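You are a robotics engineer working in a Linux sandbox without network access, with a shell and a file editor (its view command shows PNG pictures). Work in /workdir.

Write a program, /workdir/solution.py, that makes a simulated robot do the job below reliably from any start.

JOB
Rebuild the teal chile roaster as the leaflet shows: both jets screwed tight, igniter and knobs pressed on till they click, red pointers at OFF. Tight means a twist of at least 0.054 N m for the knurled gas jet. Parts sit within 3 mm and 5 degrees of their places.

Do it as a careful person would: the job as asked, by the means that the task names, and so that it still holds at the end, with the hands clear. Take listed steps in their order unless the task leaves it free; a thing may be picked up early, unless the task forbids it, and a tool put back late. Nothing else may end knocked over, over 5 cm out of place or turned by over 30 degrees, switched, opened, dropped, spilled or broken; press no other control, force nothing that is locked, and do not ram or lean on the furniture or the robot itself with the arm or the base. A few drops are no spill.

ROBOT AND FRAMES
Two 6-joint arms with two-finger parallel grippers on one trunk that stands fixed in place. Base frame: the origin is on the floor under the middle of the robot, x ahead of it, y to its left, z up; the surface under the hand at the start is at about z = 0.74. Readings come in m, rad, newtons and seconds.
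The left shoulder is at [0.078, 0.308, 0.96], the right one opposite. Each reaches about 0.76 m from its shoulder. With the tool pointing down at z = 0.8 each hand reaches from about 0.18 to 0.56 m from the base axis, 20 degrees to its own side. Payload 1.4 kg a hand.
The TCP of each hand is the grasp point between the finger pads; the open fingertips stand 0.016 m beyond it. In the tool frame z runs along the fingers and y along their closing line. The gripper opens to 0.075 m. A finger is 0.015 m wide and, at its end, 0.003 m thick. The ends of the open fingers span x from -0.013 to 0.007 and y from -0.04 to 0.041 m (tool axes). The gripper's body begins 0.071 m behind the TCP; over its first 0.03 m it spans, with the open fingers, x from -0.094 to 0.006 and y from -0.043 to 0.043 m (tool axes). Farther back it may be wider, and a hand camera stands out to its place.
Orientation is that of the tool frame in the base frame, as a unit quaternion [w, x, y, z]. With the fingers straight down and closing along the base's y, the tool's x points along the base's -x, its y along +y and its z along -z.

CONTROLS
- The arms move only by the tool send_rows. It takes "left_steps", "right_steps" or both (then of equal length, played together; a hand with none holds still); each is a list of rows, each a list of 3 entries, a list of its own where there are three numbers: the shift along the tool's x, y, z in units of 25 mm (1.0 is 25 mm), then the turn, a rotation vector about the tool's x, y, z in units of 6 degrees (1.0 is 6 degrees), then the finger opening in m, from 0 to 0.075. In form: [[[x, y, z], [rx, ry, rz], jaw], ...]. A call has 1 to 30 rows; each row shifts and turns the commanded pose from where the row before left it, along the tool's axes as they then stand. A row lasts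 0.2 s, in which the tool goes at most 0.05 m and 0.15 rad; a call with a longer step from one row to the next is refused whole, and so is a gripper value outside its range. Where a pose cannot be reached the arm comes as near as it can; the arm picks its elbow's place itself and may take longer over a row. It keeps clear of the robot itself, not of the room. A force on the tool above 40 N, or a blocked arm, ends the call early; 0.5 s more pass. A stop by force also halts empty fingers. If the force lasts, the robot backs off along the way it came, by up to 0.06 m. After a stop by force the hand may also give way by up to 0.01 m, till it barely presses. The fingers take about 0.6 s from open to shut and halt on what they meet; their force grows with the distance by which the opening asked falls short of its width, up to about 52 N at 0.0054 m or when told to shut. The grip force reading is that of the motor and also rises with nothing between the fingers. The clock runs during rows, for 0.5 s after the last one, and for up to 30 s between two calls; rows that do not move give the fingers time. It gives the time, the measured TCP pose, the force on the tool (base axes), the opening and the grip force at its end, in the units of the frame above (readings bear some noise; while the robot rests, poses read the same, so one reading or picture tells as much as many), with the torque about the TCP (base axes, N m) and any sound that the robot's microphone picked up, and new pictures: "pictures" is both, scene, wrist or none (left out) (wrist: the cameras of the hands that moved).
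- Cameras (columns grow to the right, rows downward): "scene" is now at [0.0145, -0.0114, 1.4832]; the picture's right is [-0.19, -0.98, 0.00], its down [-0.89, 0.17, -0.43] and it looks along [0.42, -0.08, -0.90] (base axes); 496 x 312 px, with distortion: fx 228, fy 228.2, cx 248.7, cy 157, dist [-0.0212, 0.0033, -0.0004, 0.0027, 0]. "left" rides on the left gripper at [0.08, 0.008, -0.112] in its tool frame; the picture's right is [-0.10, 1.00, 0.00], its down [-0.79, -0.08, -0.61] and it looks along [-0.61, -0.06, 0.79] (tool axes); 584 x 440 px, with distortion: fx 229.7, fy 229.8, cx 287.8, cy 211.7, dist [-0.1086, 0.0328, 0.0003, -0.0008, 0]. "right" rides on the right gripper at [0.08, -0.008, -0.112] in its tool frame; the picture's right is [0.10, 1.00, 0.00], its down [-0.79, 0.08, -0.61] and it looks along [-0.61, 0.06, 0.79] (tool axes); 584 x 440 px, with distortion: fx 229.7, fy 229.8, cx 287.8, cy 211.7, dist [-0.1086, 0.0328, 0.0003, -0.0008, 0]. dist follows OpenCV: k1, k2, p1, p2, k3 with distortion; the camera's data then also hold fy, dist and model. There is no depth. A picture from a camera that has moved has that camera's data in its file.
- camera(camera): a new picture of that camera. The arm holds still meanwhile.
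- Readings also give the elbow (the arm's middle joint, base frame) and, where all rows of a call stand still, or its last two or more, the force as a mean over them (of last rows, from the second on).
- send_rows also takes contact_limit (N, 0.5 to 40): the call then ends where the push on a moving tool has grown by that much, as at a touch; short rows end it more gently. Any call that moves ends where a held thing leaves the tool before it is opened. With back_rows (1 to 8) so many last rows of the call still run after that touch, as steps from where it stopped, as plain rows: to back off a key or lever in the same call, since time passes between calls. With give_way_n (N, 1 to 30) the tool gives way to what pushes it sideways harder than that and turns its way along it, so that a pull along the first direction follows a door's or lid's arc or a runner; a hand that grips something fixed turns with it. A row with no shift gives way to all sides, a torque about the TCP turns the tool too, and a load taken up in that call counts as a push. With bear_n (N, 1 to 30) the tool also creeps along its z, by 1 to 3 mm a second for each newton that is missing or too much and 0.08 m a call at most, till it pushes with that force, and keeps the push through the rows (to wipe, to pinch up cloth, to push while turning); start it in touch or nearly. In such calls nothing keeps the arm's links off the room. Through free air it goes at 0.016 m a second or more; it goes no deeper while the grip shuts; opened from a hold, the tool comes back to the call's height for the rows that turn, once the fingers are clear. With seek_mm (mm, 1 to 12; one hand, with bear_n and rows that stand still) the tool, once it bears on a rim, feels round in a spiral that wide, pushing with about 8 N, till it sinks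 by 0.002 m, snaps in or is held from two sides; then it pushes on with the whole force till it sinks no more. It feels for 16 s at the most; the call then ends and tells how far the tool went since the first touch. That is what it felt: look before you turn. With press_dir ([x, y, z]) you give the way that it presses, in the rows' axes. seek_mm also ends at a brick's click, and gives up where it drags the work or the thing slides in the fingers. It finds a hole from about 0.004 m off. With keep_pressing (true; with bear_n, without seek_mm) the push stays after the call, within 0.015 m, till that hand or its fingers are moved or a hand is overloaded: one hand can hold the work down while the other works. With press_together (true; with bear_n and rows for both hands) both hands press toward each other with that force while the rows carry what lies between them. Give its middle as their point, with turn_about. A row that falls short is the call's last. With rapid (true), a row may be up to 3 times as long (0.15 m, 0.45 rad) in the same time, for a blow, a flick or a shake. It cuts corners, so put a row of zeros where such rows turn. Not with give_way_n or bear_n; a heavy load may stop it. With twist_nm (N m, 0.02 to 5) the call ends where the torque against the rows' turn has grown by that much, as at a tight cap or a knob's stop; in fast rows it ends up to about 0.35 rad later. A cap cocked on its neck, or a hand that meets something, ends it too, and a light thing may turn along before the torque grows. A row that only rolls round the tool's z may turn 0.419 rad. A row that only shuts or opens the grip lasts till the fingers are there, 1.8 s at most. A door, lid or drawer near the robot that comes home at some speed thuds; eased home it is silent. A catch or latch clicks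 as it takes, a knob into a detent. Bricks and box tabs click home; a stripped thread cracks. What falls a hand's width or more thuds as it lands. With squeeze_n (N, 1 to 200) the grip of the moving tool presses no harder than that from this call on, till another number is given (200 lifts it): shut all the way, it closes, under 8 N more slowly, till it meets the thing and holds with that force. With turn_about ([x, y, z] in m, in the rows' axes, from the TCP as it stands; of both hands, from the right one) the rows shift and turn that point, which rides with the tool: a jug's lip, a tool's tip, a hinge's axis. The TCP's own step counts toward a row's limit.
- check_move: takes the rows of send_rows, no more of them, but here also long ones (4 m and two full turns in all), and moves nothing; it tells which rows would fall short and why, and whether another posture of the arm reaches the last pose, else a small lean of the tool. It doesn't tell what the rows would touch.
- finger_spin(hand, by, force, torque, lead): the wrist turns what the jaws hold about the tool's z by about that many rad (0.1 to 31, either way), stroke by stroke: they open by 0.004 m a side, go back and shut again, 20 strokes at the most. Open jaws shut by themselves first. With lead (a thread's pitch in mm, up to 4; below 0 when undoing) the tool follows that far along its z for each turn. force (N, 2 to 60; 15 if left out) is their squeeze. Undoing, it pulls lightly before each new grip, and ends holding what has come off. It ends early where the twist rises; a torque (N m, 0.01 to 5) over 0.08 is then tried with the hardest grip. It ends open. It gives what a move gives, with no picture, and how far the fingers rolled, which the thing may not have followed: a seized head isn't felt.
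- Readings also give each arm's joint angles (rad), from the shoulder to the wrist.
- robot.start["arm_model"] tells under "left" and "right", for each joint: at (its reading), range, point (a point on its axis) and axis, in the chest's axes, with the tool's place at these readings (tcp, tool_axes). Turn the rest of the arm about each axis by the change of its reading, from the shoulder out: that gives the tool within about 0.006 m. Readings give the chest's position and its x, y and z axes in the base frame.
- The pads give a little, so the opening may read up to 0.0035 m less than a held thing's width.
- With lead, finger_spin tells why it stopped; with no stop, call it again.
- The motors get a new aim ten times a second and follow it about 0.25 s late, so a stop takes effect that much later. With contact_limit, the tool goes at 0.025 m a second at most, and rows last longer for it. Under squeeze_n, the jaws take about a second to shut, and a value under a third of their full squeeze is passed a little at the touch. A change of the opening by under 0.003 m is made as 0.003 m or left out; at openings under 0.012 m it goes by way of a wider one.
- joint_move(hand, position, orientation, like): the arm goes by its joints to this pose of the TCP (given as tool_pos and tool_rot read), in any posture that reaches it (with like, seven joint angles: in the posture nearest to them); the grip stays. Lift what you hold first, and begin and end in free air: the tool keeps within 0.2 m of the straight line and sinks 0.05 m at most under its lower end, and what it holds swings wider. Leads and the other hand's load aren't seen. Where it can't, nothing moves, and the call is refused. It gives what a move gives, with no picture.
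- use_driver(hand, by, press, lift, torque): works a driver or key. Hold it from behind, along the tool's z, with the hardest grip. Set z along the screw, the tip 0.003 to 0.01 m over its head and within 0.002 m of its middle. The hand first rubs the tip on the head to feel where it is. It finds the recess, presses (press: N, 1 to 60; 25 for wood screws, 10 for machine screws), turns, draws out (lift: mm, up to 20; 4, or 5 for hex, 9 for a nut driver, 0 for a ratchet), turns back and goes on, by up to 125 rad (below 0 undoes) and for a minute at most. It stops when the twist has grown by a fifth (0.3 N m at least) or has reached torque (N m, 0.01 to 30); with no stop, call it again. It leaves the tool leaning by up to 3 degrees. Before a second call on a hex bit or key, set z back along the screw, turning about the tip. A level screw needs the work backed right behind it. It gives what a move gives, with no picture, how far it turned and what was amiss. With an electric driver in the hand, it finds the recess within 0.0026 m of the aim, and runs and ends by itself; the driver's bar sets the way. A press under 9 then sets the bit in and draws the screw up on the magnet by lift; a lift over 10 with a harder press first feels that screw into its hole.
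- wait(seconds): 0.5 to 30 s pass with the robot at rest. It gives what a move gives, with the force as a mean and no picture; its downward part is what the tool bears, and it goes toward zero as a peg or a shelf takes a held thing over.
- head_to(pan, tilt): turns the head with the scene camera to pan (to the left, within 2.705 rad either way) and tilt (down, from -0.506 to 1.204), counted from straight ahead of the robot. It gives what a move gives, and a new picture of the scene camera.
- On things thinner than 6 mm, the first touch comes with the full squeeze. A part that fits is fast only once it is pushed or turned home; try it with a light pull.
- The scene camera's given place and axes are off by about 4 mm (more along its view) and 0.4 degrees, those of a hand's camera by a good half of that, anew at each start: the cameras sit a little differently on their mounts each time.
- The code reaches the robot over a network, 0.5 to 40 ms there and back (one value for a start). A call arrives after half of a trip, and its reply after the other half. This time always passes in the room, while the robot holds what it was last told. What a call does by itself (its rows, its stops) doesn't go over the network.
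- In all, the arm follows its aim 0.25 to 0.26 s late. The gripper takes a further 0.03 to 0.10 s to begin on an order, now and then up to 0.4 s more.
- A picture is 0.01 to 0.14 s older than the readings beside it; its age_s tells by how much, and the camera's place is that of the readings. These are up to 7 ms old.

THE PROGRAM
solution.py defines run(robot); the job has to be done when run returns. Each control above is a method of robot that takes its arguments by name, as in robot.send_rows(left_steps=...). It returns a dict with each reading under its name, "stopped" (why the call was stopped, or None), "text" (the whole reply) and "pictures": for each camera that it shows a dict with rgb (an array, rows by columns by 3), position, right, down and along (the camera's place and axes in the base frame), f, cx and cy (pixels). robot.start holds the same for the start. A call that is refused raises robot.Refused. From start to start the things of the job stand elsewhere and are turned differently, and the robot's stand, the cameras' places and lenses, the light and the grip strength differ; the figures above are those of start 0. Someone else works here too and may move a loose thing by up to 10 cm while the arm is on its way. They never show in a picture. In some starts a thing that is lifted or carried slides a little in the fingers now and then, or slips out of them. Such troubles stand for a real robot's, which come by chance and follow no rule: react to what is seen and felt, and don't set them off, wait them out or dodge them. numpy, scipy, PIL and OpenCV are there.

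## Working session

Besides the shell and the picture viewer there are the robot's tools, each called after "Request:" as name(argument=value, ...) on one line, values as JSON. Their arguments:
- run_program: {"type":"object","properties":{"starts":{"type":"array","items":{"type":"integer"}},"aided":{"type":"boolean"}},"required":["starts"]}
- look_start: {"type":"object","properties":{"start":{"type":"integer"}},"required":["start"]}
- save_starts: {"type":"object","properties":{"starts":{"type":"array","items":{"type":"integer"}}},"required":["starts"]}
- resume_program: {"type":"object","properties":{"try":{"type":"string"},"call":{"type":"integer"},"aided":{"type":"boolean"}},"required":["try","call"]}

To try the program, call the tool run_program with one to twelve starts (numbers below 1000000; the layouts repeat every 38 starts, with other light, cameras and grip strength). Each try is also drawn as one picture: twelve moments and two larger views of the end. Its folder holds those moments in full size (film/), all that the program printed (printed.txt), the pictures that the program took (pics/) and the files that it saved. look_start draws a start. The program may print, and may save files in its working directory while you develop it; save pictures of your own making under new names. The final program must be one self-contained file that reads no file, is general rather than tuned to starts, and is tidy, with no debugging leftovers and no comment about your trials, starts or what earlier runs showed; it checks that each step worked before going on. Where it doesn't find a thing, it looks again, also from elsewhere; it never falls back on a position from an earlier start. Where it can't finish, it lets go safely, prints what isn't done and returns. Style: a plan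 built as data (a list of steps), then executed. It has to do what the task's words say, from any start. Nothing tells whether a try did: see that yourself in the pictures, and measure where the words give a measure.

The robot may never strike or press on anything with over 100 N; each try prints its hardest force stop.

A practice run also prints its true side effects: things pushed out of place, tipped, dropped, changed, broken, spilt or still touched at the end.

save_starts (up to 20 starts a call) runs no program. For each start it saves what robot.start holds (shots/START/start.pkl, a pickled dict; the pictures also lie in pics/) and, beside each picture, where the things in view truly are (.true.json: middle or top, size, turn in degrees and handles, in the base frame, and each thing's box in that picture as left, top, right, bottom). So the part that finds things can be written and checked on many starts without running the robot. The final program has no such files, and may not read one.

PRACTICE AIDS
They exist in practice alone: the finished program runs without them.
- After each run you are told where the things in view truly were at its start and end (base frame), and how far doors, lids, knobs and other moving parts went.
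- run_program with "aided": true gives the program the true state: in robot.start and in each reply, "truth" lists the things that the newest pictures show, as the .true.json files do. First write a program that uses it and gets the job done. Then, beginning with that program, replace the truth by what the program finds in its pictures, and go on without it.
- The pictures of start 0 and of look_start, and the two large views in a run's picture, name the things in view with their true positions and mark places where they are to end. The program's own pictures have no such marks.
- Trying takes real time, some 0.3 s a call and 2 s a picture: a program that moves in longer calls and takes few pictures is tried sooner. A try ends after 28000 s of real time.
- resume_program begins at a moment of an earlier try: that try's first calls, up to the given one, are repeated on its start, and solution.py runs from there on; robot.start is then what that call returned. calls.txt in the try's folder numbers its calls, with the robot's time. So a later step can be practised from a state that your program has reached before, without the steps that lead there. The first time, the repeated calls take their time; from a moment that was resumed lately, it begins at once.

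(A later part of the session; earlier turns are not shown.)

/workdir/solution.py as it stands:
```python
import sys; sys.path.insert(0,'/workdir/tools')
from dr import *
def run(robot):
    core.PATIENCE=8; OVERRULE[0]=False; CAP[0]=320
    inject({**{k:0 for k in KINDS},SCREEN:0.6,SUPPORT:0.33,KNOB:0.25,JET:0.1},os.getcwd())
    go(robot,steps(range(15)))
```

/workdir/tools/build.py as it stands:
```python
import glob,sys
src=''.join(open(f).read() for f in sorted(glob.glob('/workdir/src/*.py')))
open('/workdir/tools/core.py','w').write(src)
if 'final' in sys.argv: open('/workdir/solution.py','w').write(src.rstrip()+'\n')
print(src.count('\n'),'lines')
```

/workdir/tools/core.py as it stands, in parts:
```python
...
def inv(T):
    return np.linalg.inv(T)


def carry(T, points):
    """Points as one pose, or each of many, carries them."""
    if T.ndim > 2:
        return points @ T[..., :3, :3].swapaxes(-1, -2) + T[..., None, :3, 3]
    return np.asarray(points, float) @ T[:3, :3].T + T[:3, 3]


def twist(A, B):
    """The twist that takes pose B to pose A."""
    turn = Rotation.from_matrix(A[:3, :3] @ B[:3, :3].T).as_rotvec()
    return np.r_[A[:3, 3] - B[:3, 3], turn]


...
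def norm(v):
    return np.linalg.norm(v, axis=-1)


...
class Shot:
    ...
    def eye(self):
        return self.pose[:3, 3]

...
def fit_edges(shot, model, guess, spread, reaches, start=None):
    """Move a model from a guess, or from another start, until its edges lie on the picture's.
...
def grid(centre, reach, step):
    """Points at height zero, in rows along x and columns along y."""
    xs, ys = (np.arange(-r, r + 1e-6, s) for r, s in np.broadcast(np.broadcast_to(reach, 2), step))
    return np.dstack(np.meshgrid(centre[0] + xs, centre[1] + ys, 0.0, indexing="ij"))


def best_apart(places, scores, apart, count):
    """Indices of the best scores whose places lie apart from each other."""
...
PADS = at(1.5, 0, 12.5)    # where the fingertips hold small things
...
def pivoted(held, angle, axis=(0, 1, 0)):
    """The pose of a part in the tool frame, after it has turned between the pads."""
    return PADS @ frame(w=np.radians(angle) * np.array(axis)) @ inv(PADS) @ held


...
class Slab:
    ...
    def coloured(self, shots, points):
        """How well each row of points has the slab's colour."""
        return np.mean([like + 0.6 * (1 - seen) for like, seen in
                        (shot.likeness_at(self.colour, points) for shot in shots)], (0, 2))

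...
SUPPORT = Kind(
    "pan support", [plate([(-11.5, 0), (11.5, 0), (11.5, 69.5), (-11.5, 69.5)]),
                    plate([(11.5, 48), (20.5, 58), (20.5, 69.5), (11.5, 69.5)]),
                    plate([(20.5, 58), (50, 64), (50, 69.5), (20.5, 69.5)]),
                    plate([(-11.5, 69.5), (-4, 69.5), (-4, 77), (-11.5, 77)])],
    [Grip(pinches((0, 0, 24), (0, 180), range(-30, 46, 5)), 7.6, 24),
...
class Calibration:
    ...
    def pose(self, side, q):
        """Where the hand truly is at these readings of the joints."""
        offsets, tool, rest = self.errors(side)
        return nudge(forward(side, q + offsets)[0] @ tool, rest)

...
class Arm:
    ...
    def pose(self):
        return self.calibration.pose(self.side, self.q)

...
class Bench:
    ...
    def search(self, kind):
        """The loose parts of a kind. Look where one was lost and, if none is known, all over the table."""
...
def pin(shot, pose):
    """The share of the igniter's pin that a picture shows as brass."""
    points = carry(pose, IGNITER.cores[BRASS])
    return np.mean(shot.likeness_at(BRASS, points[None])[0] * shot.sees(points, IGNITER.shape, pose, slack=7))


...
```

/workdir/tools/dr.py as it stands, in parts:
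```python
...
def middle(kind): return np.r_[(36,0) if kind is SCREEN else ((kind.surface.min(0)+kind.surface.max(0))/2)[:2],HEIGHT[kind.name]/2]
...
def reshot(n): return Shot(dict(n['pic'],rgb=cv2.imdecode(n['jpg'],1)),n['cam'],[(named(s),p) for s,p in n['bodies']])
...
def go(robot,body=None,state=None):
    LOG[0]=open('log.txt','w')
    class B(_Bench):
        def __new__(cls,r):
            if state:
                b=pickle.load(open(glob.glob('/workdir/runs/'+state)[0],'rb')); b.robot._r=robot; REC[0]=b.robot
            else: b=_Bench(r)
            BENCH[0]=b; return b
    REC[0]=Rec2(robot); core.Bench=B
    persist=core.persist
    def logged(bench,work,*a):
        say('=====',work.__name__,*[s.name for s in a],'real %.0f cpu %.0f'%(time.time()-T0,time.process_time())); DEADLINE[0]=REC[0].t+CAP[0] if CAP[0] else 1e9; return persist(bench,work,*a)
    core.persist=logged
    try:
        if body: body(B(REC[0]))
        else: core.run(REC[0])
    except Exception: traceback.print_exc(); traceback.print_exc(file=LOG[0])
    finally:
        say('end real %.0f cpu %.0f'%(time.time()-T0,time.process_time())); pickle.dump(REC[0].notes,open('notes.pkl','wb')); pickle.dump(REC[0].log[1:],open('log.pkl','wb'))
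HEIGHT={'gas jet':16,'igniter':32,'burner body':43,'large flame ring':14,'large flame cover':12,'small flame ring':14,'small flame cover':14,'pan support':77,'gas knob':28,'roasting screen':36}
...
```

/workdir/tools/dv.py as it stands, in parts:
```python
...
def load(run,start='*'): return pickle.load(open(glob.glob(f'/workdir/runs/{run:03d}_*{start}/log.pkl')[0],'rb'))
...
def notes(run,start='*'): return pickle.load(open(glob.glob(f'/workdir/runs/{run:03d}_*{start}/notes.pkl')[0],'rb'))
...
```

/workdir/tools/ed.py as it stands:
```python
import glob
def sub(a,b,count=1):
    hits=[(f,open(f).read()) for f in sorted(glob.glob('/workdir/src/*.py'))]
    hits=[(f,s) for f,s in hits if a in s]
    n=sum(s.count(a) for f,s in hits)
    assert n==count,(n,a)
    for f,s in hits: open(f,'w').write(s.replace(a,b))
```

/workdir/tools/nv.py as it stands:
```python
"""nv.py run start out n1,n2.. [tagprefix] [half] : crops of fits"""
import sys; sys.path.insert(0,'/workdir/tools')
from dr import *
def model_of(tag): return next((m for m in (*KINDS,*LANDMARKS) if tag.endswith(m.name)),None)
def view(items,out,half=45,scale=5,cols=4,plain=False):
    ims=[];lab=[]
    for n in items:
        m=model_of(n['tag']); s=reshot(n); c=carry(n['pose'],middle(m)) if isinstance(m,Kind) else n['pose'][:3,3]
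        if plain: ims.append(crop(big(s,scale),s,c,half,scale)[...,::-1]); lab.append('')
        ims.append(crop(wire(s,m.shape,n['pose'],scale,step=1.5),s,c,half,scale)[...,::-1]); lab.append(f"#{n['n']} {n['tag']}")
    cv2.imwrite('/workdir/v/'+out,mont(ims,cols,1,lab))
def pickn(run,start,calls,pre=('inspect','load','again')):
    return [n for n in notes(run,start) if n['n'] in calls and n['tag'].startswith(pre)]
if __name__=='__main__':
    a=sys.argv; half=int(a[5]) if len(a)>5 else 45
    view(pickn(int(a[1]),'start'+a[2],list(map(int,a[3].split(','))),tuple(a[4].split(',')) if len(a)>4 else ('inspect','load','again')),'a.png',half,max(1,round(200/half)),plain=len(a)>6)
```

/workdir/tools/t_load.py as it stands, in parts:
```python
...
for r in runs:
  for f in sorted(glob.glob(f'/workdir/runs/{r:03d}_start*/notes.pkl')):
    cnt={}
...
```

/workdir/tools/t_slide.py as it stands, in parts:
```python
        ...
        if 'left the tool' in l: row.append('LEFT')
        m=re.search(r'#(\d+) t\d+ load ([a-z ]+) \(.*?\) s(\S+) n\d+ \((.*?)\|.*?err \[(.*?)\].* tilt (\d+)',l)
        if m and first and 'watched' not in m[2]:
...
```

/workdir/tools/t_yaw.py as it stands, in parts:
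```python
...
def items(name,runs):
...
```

```bash
cd /workdir/tools; cat > /tmp/e1.py <<'E'
from ed import sub
sub("> 0.25 + 3 * pin(","> 0.2 + 3 * pin(")
E
PYTHONPATH=$PYTHONPATH:/workdir/tools python /tmp/e1.py && python build.py
cat > t_sw.py <<'E'
import sys; sys.path.insert(0,'/workdir/tools')
from nv import *
import core,re
class A: pass
def wide(arm,shot):
    plane = grid((20, 38), (42, 50), 2).reshape(-1, 3)[:, [0, 2, 1]]
    spots = plane[norm(plane[:, None] - SUPPORT.surface * (1, 0, 1)).min(1) < 8]
    poses = np.array([[pivoted(arm.held, angle)] * len(spots) for angle in range(-110, 111, 4)])
    poses[..., :3, 3] += (PADS[:3, 3] - carry(poses[:, 0], spots)) * (1, 0, 1)
    poses = poses.reshape(-1, 4, 4)
    poses = poses[np.argsort(SUPPORT.slab.coloured([shot], carry(arm.pose @ poses @ SUPPORT.slab.place, SUPPORT.slab.spots)))[-12000:]]
    merits=SUPPORT.slab.merits([shot], arm.pose@poses, 2)
    return list(poses[best_apart(carry(poses, SUPPORT.slab.marks).reshape(-1, 9), merits, 7, 12)])
def fit(arm,shot,held):
    lever = np.eye(6)
    lever[:3, 3:] = np.cross(np.eye(3), (held - PADS)[:3, 3]).T
    lever = np.kron(np.eye(2), arm.pose[:3, :3]) @ lever * np.r_[(3, 0.1, 3), np.radians((0.1, 3, 0.1))]
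    return fit_edges(shot, SUPPORT, arm.pose @ held, lever @ lever.T, (6, 4, 3, 2, 2))
res=[]
for r in eval(sys.argv[1]):
  for f in sorted(glob.glob(f'/workdir/runs/{r:03d}_start*/notes.pkl'))[int(sys.argv[2])::2]:
    txt=open(f.replace('notes.pkl','log.txt')).read()
    for n in pickle.load(open(f,'rb')):
        if n['tag']!='load pan support': continue
        m=re.search(r'#%d t\d+ load pan support .*? s(\d\.\d+) n(\d+) (\(.*?\))(.*)'%n['n'],txt)
        sc=float(m[1]); e=re.search(r'err \[(.*?)\]',m[4]); z=float(e[1].split()[2]) if e else np.nan
        if sc>0.85 and n['n']%4: continue
        s=reshot(n); hands=[p for nm,p in n['bodies'] if isinstance(nm,int)]
        if len(hands)<2: continue
        a=A(); a.pose=hands[1]
        sup=[p for nm,p in n['bodies'] if nm=='pan support']; before=min(sup,key=lambda p:norm((p-a.pose)[:3,3]))
        a.held=inv(a.pose)@before; t=time.time()
        fits=[fit(a,s,h) for h in [inv(a.pose)@n['pose'],*wide(a,s)]]
        res.append(dict(run=f.split('/')[-2],n=n,z=z,sc=sc,before=before,fits=fits,c=SUPPORT.slab.merits([s],np.array([x.pose for x in fits]),1.2),t=time.time()-t))
pickle.dump(res,open('sw%s.pkl'%sys.argv[2],'wb')); print(len(res),np.mean([r['t'] for r in res]))
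E
(python t_sw.py "[49,52,53,54]" 0 & python t_sw.py "[49,52,53,54]" 1; wait)
cat > t_sw2.py <<'E'
from nv import *
res=pickle.load(open('sw0.pkl','rb'))+pickle.load(open('sw1.pkl','rb')); items=[]
for r in sorted(res,key=lambda r:(r['run'],r['n']['n'])):
    F=r['fits']; ch=[twist(f.pose,r['before']) for f in F]
    m=np.array([f.score*min(1,f.count/35)+c-norm(d[:3])/500-norm(d[3:])/12 for f,c,d in zip(F,r['c'],ch)])
    k=1+m[1:].argmax(); d=twist(F[k].pose,F[0].pose)
    dz=(carry(F[k].pose,middle(SUPPORT))-carry(F[0].pose,middle(SUPPORT)))[2]
    if (norm(d[:3])>3 and m[k]>m[0]) or abs(r['z'])>6:
        print(r['run'],r['n']['n'],'z%.0f>%.0f'%(r['z'],r['z']+dz),'old %.2f/%d/%.2f new %.2f/%d/%.2f gain %.2f'%(F[0].score,F[0].count,r['c'][0],F[k].score,F[k].count,r['c'][k],m[k]-m[0]),'%.0fmm %.0fdeg'%(norm(d[:3]),np.degrees(norm(d[3:]))))
        items.append(dict(r['n'],pose=F[k].pose))
view(items[-40:],'a.png',60,2,cols=8)
E
python t_sw2.py
```

```text
2627 lines
74 0.6592635528461354
77 0.6550777732551872
049_start12 773 z1>-2 old 0.68/25/0.28 new 0.83/30/0.28 gain 0.22 3mm 7deg
049_start22 588 z1>-54 old 0.79/28/0.30 new 0.59/49/0.50 gain 0.05 52mm 9deg
049_start27 655 z8>-1 old 0.51/32/0.33 new 0.72/46/0.39 gain 0.30 6mm 11deg
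049_start27 760 z3>-56 old 0.60/16/0.24 new 0.53/15/0.43 gain 0.03 57mm 7deg
049_start30 679 z6>-1 old 0.57/43/0.25 new 0.67/66/0.30 gain 0.11 11mm 11deg
049_start32 760 z3>-56 old 0.61/70/0.27 new 0.66/43/0.39 gain 0.05 61mm 4deg
049_start35 938 z8>-39 old 0.47/34/0.29 new 0.48/41/0.46 gain 0.10 45mm 5deg
049_start35 970 z8>-3 old 0.52/27/0.20 new 0.75/32/0.26 gain 0.33 12mm 2deg
049_start35 1044 z2>-43 old 0.62/29/0.27 new 0.44/40/0.42 gain 0.00 44mm 2deg
052_start24 914 z-9>-17 old 0.45/35/0.23 new 0.60/59/0.45 gain 0.29 61mm 119deg
052_start35 673 z6>-35 old 0.39/29/0.26 new 0.73/24/0.46 gain 0.17 68mm 75deg
052_start35 701 z7>-11 old 0.69/23/0.26 new 0.61/29/0.34 gain 0.09 15mm 6deg
052_start8 946 z8>-2 old 0.63/53/0.18 new 0.81/67/0.27 gain 0.25 10mm 1deg
053_start37 132 z32>-2 old 0.35/29/0.22 new 0.98/42/0.47 gain 0.93 28mm 24deg
053_start37 189 z11>-3 old 0.28/46/0.19 new 0.97/35/0.42 gain 0.93 36mm 25deg
053_start8 173 z9>-1 old 0.59/69/0.15 new 0.87/78/0.28 gain 0.40 9mm 2deg
053_start8 248 z22>-1 old 0.26/61/0.15 new 0.94/50/0.38 gain 0.87 18mm 16deg
053_start8 307 z25>-2 old 0.26/53/0.18 new 0.78/54/0.23 gain 0.53 21mm 15deg
053_start8 373 z26>-1 old 0.24/68/0.12 new 0.85/79/0.71 gain 1.02 40mm 64deg
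053_start8 428 z39>-15 old 0.31/48/0.21 new 0.45/41/0.43 gain 0.39 52mm 45deg
053_start8 485 z37>-14 old 0.25/49/0.21 new 0.37/40/0.44 gain 0.36 50mm 36deg
053_start8 555 z36>-12 old 0.52/84/0.19 new 0.71/62/0.41 gain 0.34 49mm 4deg
053_start8 565 z37>3 old 0.51/56/0.20 new 0.70/82/0.37 gain 0.19 39mm 67deg
053_start8 623 z34>1 old 0.15/35/0.21 new 0.67/79/0.41 gain 0.58 34mm 60deg
053_start9 154 z38>-11 old 0.37/39/0.17 new 0.70/43/0.54 gain 0.61 55mm 4deg
053_start9 211 z36>-9 old 0.35/33/0.19 new 0.70/40/0.51 gain 0.60 54mm 1deg
053_start9 221 z25>-9 old 0.27/40/0.16 new 0.49/49/0.25 gain 0.28 71mm 47deg
053_start9 278 z12>37 old 0.18/28/0.15 new 0.30/83/0.34 gain 0.26 13mm 63deg
053_start9 312 z7>46 old 0.43/50/0.18 new 0.61/77/0.29 gain 0.24 41mm 5deg
053_start9 477 z-6>1 old 0.32/23/0.15 new 0.80/60/0.54 gain 0.70 89mm 78deg
054_start13 922 z19>-0 old 0.19/30/0.15 new 0.98/41/0.45 gain 0.99 18mm 59deg
054_start13 967 z9>-2 old 0.07/26/0.15 new 0.89/46/0.50 gain 1.08 18mm 46deg
054_start17 795 z2>-36 old 0.55/22/0.26 new 0.66/26/0.41 gain 0.03 63mm 97deg
054_start17 846 z33>-16 old 0.52/27/0.21 new 0.55/42/0.41 gain 0.26 41mm 20deg
054_start17 854 z33>-23 old 0.45/38/0.22 new 0.48/30/0.42 gain 0.03 59mm 5deg
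054_start17 869 z-16>-19 old 0.58/39/0.40 new 0.44/33/0.38 gain -0.22 40mm 47deg
054_start17 877 z-16>-1 old 0.50/67/0.36 new 0.94/48/0.44 gain 0.48 16mm 4deg
054_start2 715 z-24>-34 old 0.60/37/0.34 new 0.52/34/0.44 gain -0.04 20mm 17deg
054_start2 755 z8>-34 old 0.23/30/0.22 new 0.41/35/0.40 gain 0.28 48mm 17deg
054_start20 986 z-1>-32 old 0.47/58/0.26 new 0.61/37/0.31 gain 0.13 31mm 1deg
054_start26 747 z9>-0 old 0.74/33/0.33 new 0.77/43/0.40 gain 0.12 10mm 1deg
054_start28 670 z21>-1 old 0.13/28/0.15 new 0.91/44/0.42 gain 0.93 23mm 69deg
054_start28 713 z3>-2 old 0.12/34/0.16 new 0.95/56/0.57 gain 1.14 21mm 42deg
054_start28 828 z7>7 old 0.64/69/0.24 new 0.65/69/0.24 gain 0.02 1mm 0deg
054_start4 756 z11>-36 old 0.60/36/0.26 new 0.75/26/0.43 gain 0.03 47mm 1deg
054_start4 830 z16>-26 old 0.62/36/0.26 new 0.78/27/0.42 gain 0.06 42mm 1deg
054_start4 902 z16>-23 old 0.51/36/0.23 new 0.72/34/0.39 gain 0.27 38mm 3deg
054_start4 912 z11>11 old 0.98/55/0.39 new 1.00/55/0.39 gain 0.02 0mm 0deg
054_start4 987 z9>6 old 0.81/54/0.38 new 0.91/56/0.37 gain 0.08 3mm 0deg
054_start6 812 z3>-38 old 0.87/28/0.28 new 0.84/35/0.43 gain 0.11 58mm 51deg
```

View /workdir/v/a.png

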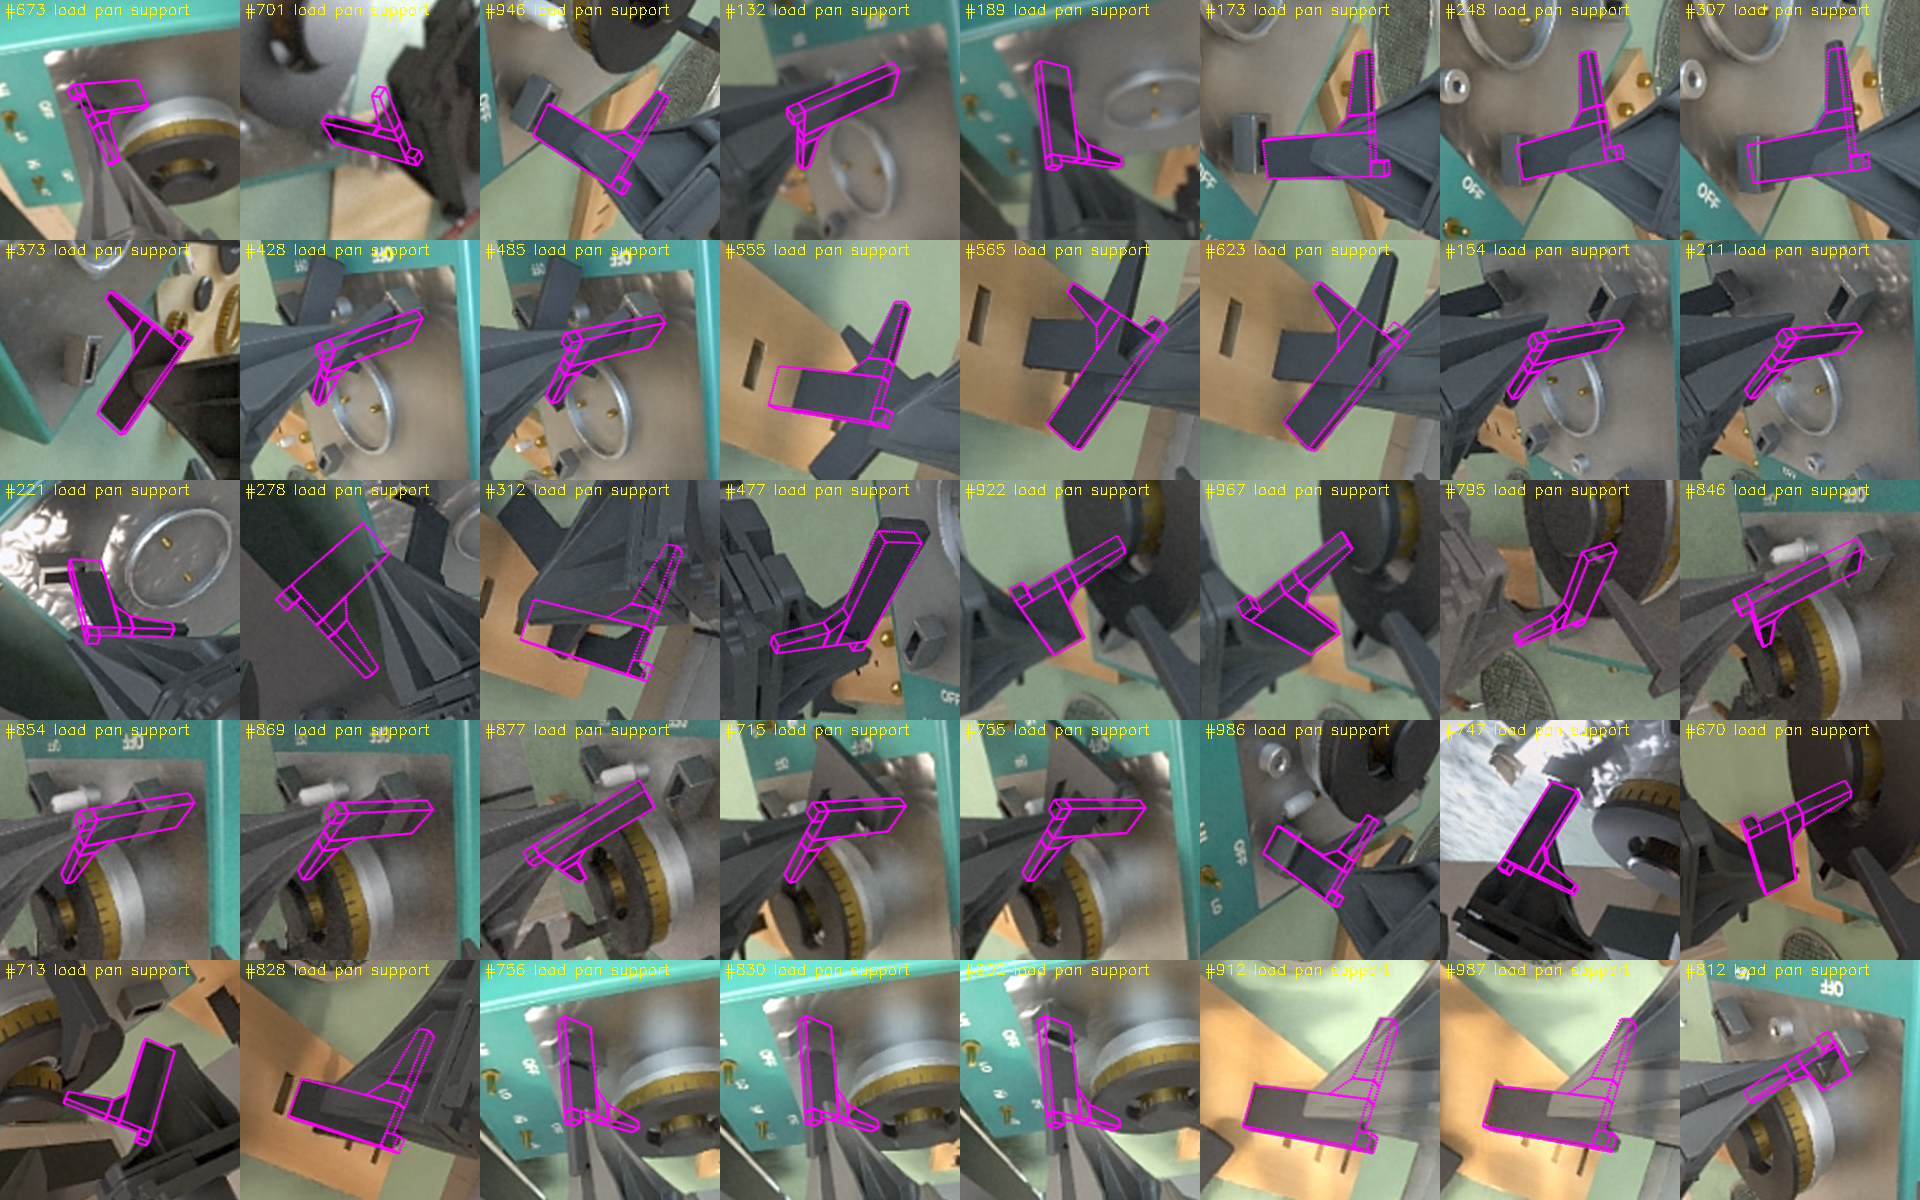

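```bash
cd /workdir; wc -l src/*.py; ls tools | head -100; cat tools/t_sw.py; cat tools/t_sw2.py
```

```text
     4 src/05_dev.py
    95 src/10_geometry.py
    55 src/20_arm.py
   182 src/30_solids.py
   205 src/40_vision.py
    81 src/50_roaster.py
    77 src/51_hand.py
   146 src/52_models.py
   189 src/54_parts.py
    87 src/60_calibration.py
   199 src/70_arm.py
   495 src/80_bench.py
   142 src/82_route.py
   555 src/84_skills.py
    31 src/90_plan.py
    84 src/95_run.py
  2627 total
__pycache__
aslant.pkl
b32_1.pkl
b32_11.pkl
b32_12.pkl
b32_17.pkl
b32_4.pkl
b32_6.pkl
b32_7.pkl
b32_9.pkl
build.py
bundle.py
bundle2.py
core.py
d32.pkl
dev.py
dims.py
dr.py
drops.py
dv.py
e1.py
e2.py
e3.py
ed.py
eng.py
err1.py
err2.py
ev.py
fake.py
fing.py
geo1.pkl
geo1.py
geo2.pkl
geo2.py
h_drop.py
h_full.py
h_q.py
hier.py
hist.py
lg.py
mkset.py
mont.py
nv.py
oor.py
pm.py
pr.sh
raw.py
set32.pkl
studies.pkl
study_res.pkl
sw0.pkl
sw1.pkl
sw33_1.pkl
sw33_6.pkl
sweep.py
t_det.py
t_far.py
t_find.py
t_ign.py
t_insp.py
t_load.py
t_over.py
t_plan.py
t_plan2.py
t_q.py
t_rim.py
t_scr.py
t_scr2.py
t_slide.py
t_stock.py
t_study.py
t_study2.py
t_study3.py
t_study4.py
t_study5.py
t_study6.py
t_study7.py
t_study8.py
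t_sw.py
t_sw2.py
t_watch.py
t_yaw.py
tv.py
vis.py
import sys; sys.path.insert(0,'/workdir/tools')
from nv import *
import core,re
class A: pass
def wide(arm,shot):
    plane = grid((20, 38), (42, 50), 2).reshape(-1, 3)[:, [0, 2, 1]]
    spots = plane[norm(plane[:, None] - SUPPORT.surface * (1, 0, 1)).min(1) < 8]
    poses = np.array([[pivoted(arm.held, angle)] * len(spots) for angle in range(-110, 111, 4)])
    poses[..., :3, 3] += (PADS[:3, 3] - carry(poses[:, 0], spots)) * (1, 0, 1)
    poses = poses.reshape(-1, 4, 4)
    poses = poses[np.argsort(SUPPORT.slab.coloured([shot], carry(arm.pose @ poses @ SUPPORT.slab.place, SUPPORT.slab.spots)))[-12000:]]
    merits=SUPPORT.slab.merits([shot], arm.pose@poses, 2)
    return list(poses[best_apart(carry(poses, SUPPORT.slab.marks).reshape(-1, 9), merits, 7, 12)])
def fit(arm,shot,held):
    lever = np.eye(6)
    lever[:3, 3:] = np.cross(np.eye(3), (held - PADS)[:3, 3]).T
    lever = np.kron(np.eye(2), arm.pose[:3, :3]) @ lever * np.r_[(3, 0.1, 3), np.radians((0.1, 3, 0.1))]
    return fit_edges(shot, SUPPORT, arm.pose @ held, lever @ lever.T, (6, 4, 3, 2, 2))
res=[]
for r in eval(sys.argv[1]):
  for f in sorted(glob.glob(f'/workdir/runs/{r:03d}_start*/notes.pkl'))[int(sys.argv[2])::2]:
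    txt=open(f.replace('notes.pkl','log.txt')).read()
    for n in pickle.load(open(f,'rb')):
        if n['tag']!='load pan support': continue
        m=re.search(r'#%d t\d+ load pan support .*? s(\d\.\d+) n(\d+) (\(.*?\))(.*)'%n['n'],txt)
        sc=float(m[1]); e=re.search(r'err \[(.*?)\]',m[4]); z=float(e[1].split()[2]) if e else np.nan
        if sc>0.85 and n['n']%4: continue
        s=reshot(n); hands=[p for nm,p in n['bodies'] if isinstance(nm,int)]
        if len(hands)<2: continue
        a=A(); a.pose=hands[1]
        sup=[p for nm,p in n['bodies'] if nm=='pan support']; before=min(sup,key=lambda p:norm((p-a.pose)[:3,3]))
        a.held=inv(a.pose)@before; t=time.time()
        fits=[fit(a,s,h) for h in [inv(a.pose)@n['pose'],*wide(a,s)]]
        res.append(dict(run=f.split('/')[-2],n=n,z=z,sc=sc,before=before,fits=fits,c=SUPPORT.slab.merits([s],np.array([x.pose for x in fits]),1.2),t=time.time()-t))
pickle.dump(res,open('sw%s.pkl'%sys.argv[2],'wb')); print(len(res),np.mean([r['t'] for r in res]))
from nv import *
res=pickle.load(open('sw0.pkl','rb'))+pickle.load(open('sw1.pkl','rb')); items=[]
for r in sorted(res,key=lambda r:(r['run'],r['n']['n'])):
    F=r['fits']; ch=[twist(f.pose,r['before']) for f in F]
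    m=np.array([f.score*min(1,f.count/35)+c-norm(d[:3])/500-norm(d[3:])/12 for f,c,d in zip(F,r['c'],ch)])
    k=1+m[1:].argmax(); d=twist(F[k].pose,F[0].pose)
    dz=(carry(F[k].pose,middle(SUPPORT))-carry(F[0].pose,middle(SUPPORT)))[2]
    if (norm(d[:3])>3 and m[k]>m[0]) or abs(r['z'])>6:
        print(r['run'],r['n']['n'],'z%.0f>%.0f'%(r['z'],r['z']+dz),'old %.2f/%d/%.2f new %.2f/%d/%.2f gain %.2f'%(F[0].score,F[0].count,r['c'][0],F[k].score,F[k].count,r['c'][k],m[k]-m[0]),'%.0fmm %.0fdeg'%(norm(d[:3]),np.degrees(norm(d[3:]))))
        items.append(dict(r['n'],pose=F[k].pose))
view(items[-40:],'a.png',60,2,cols=8)
```

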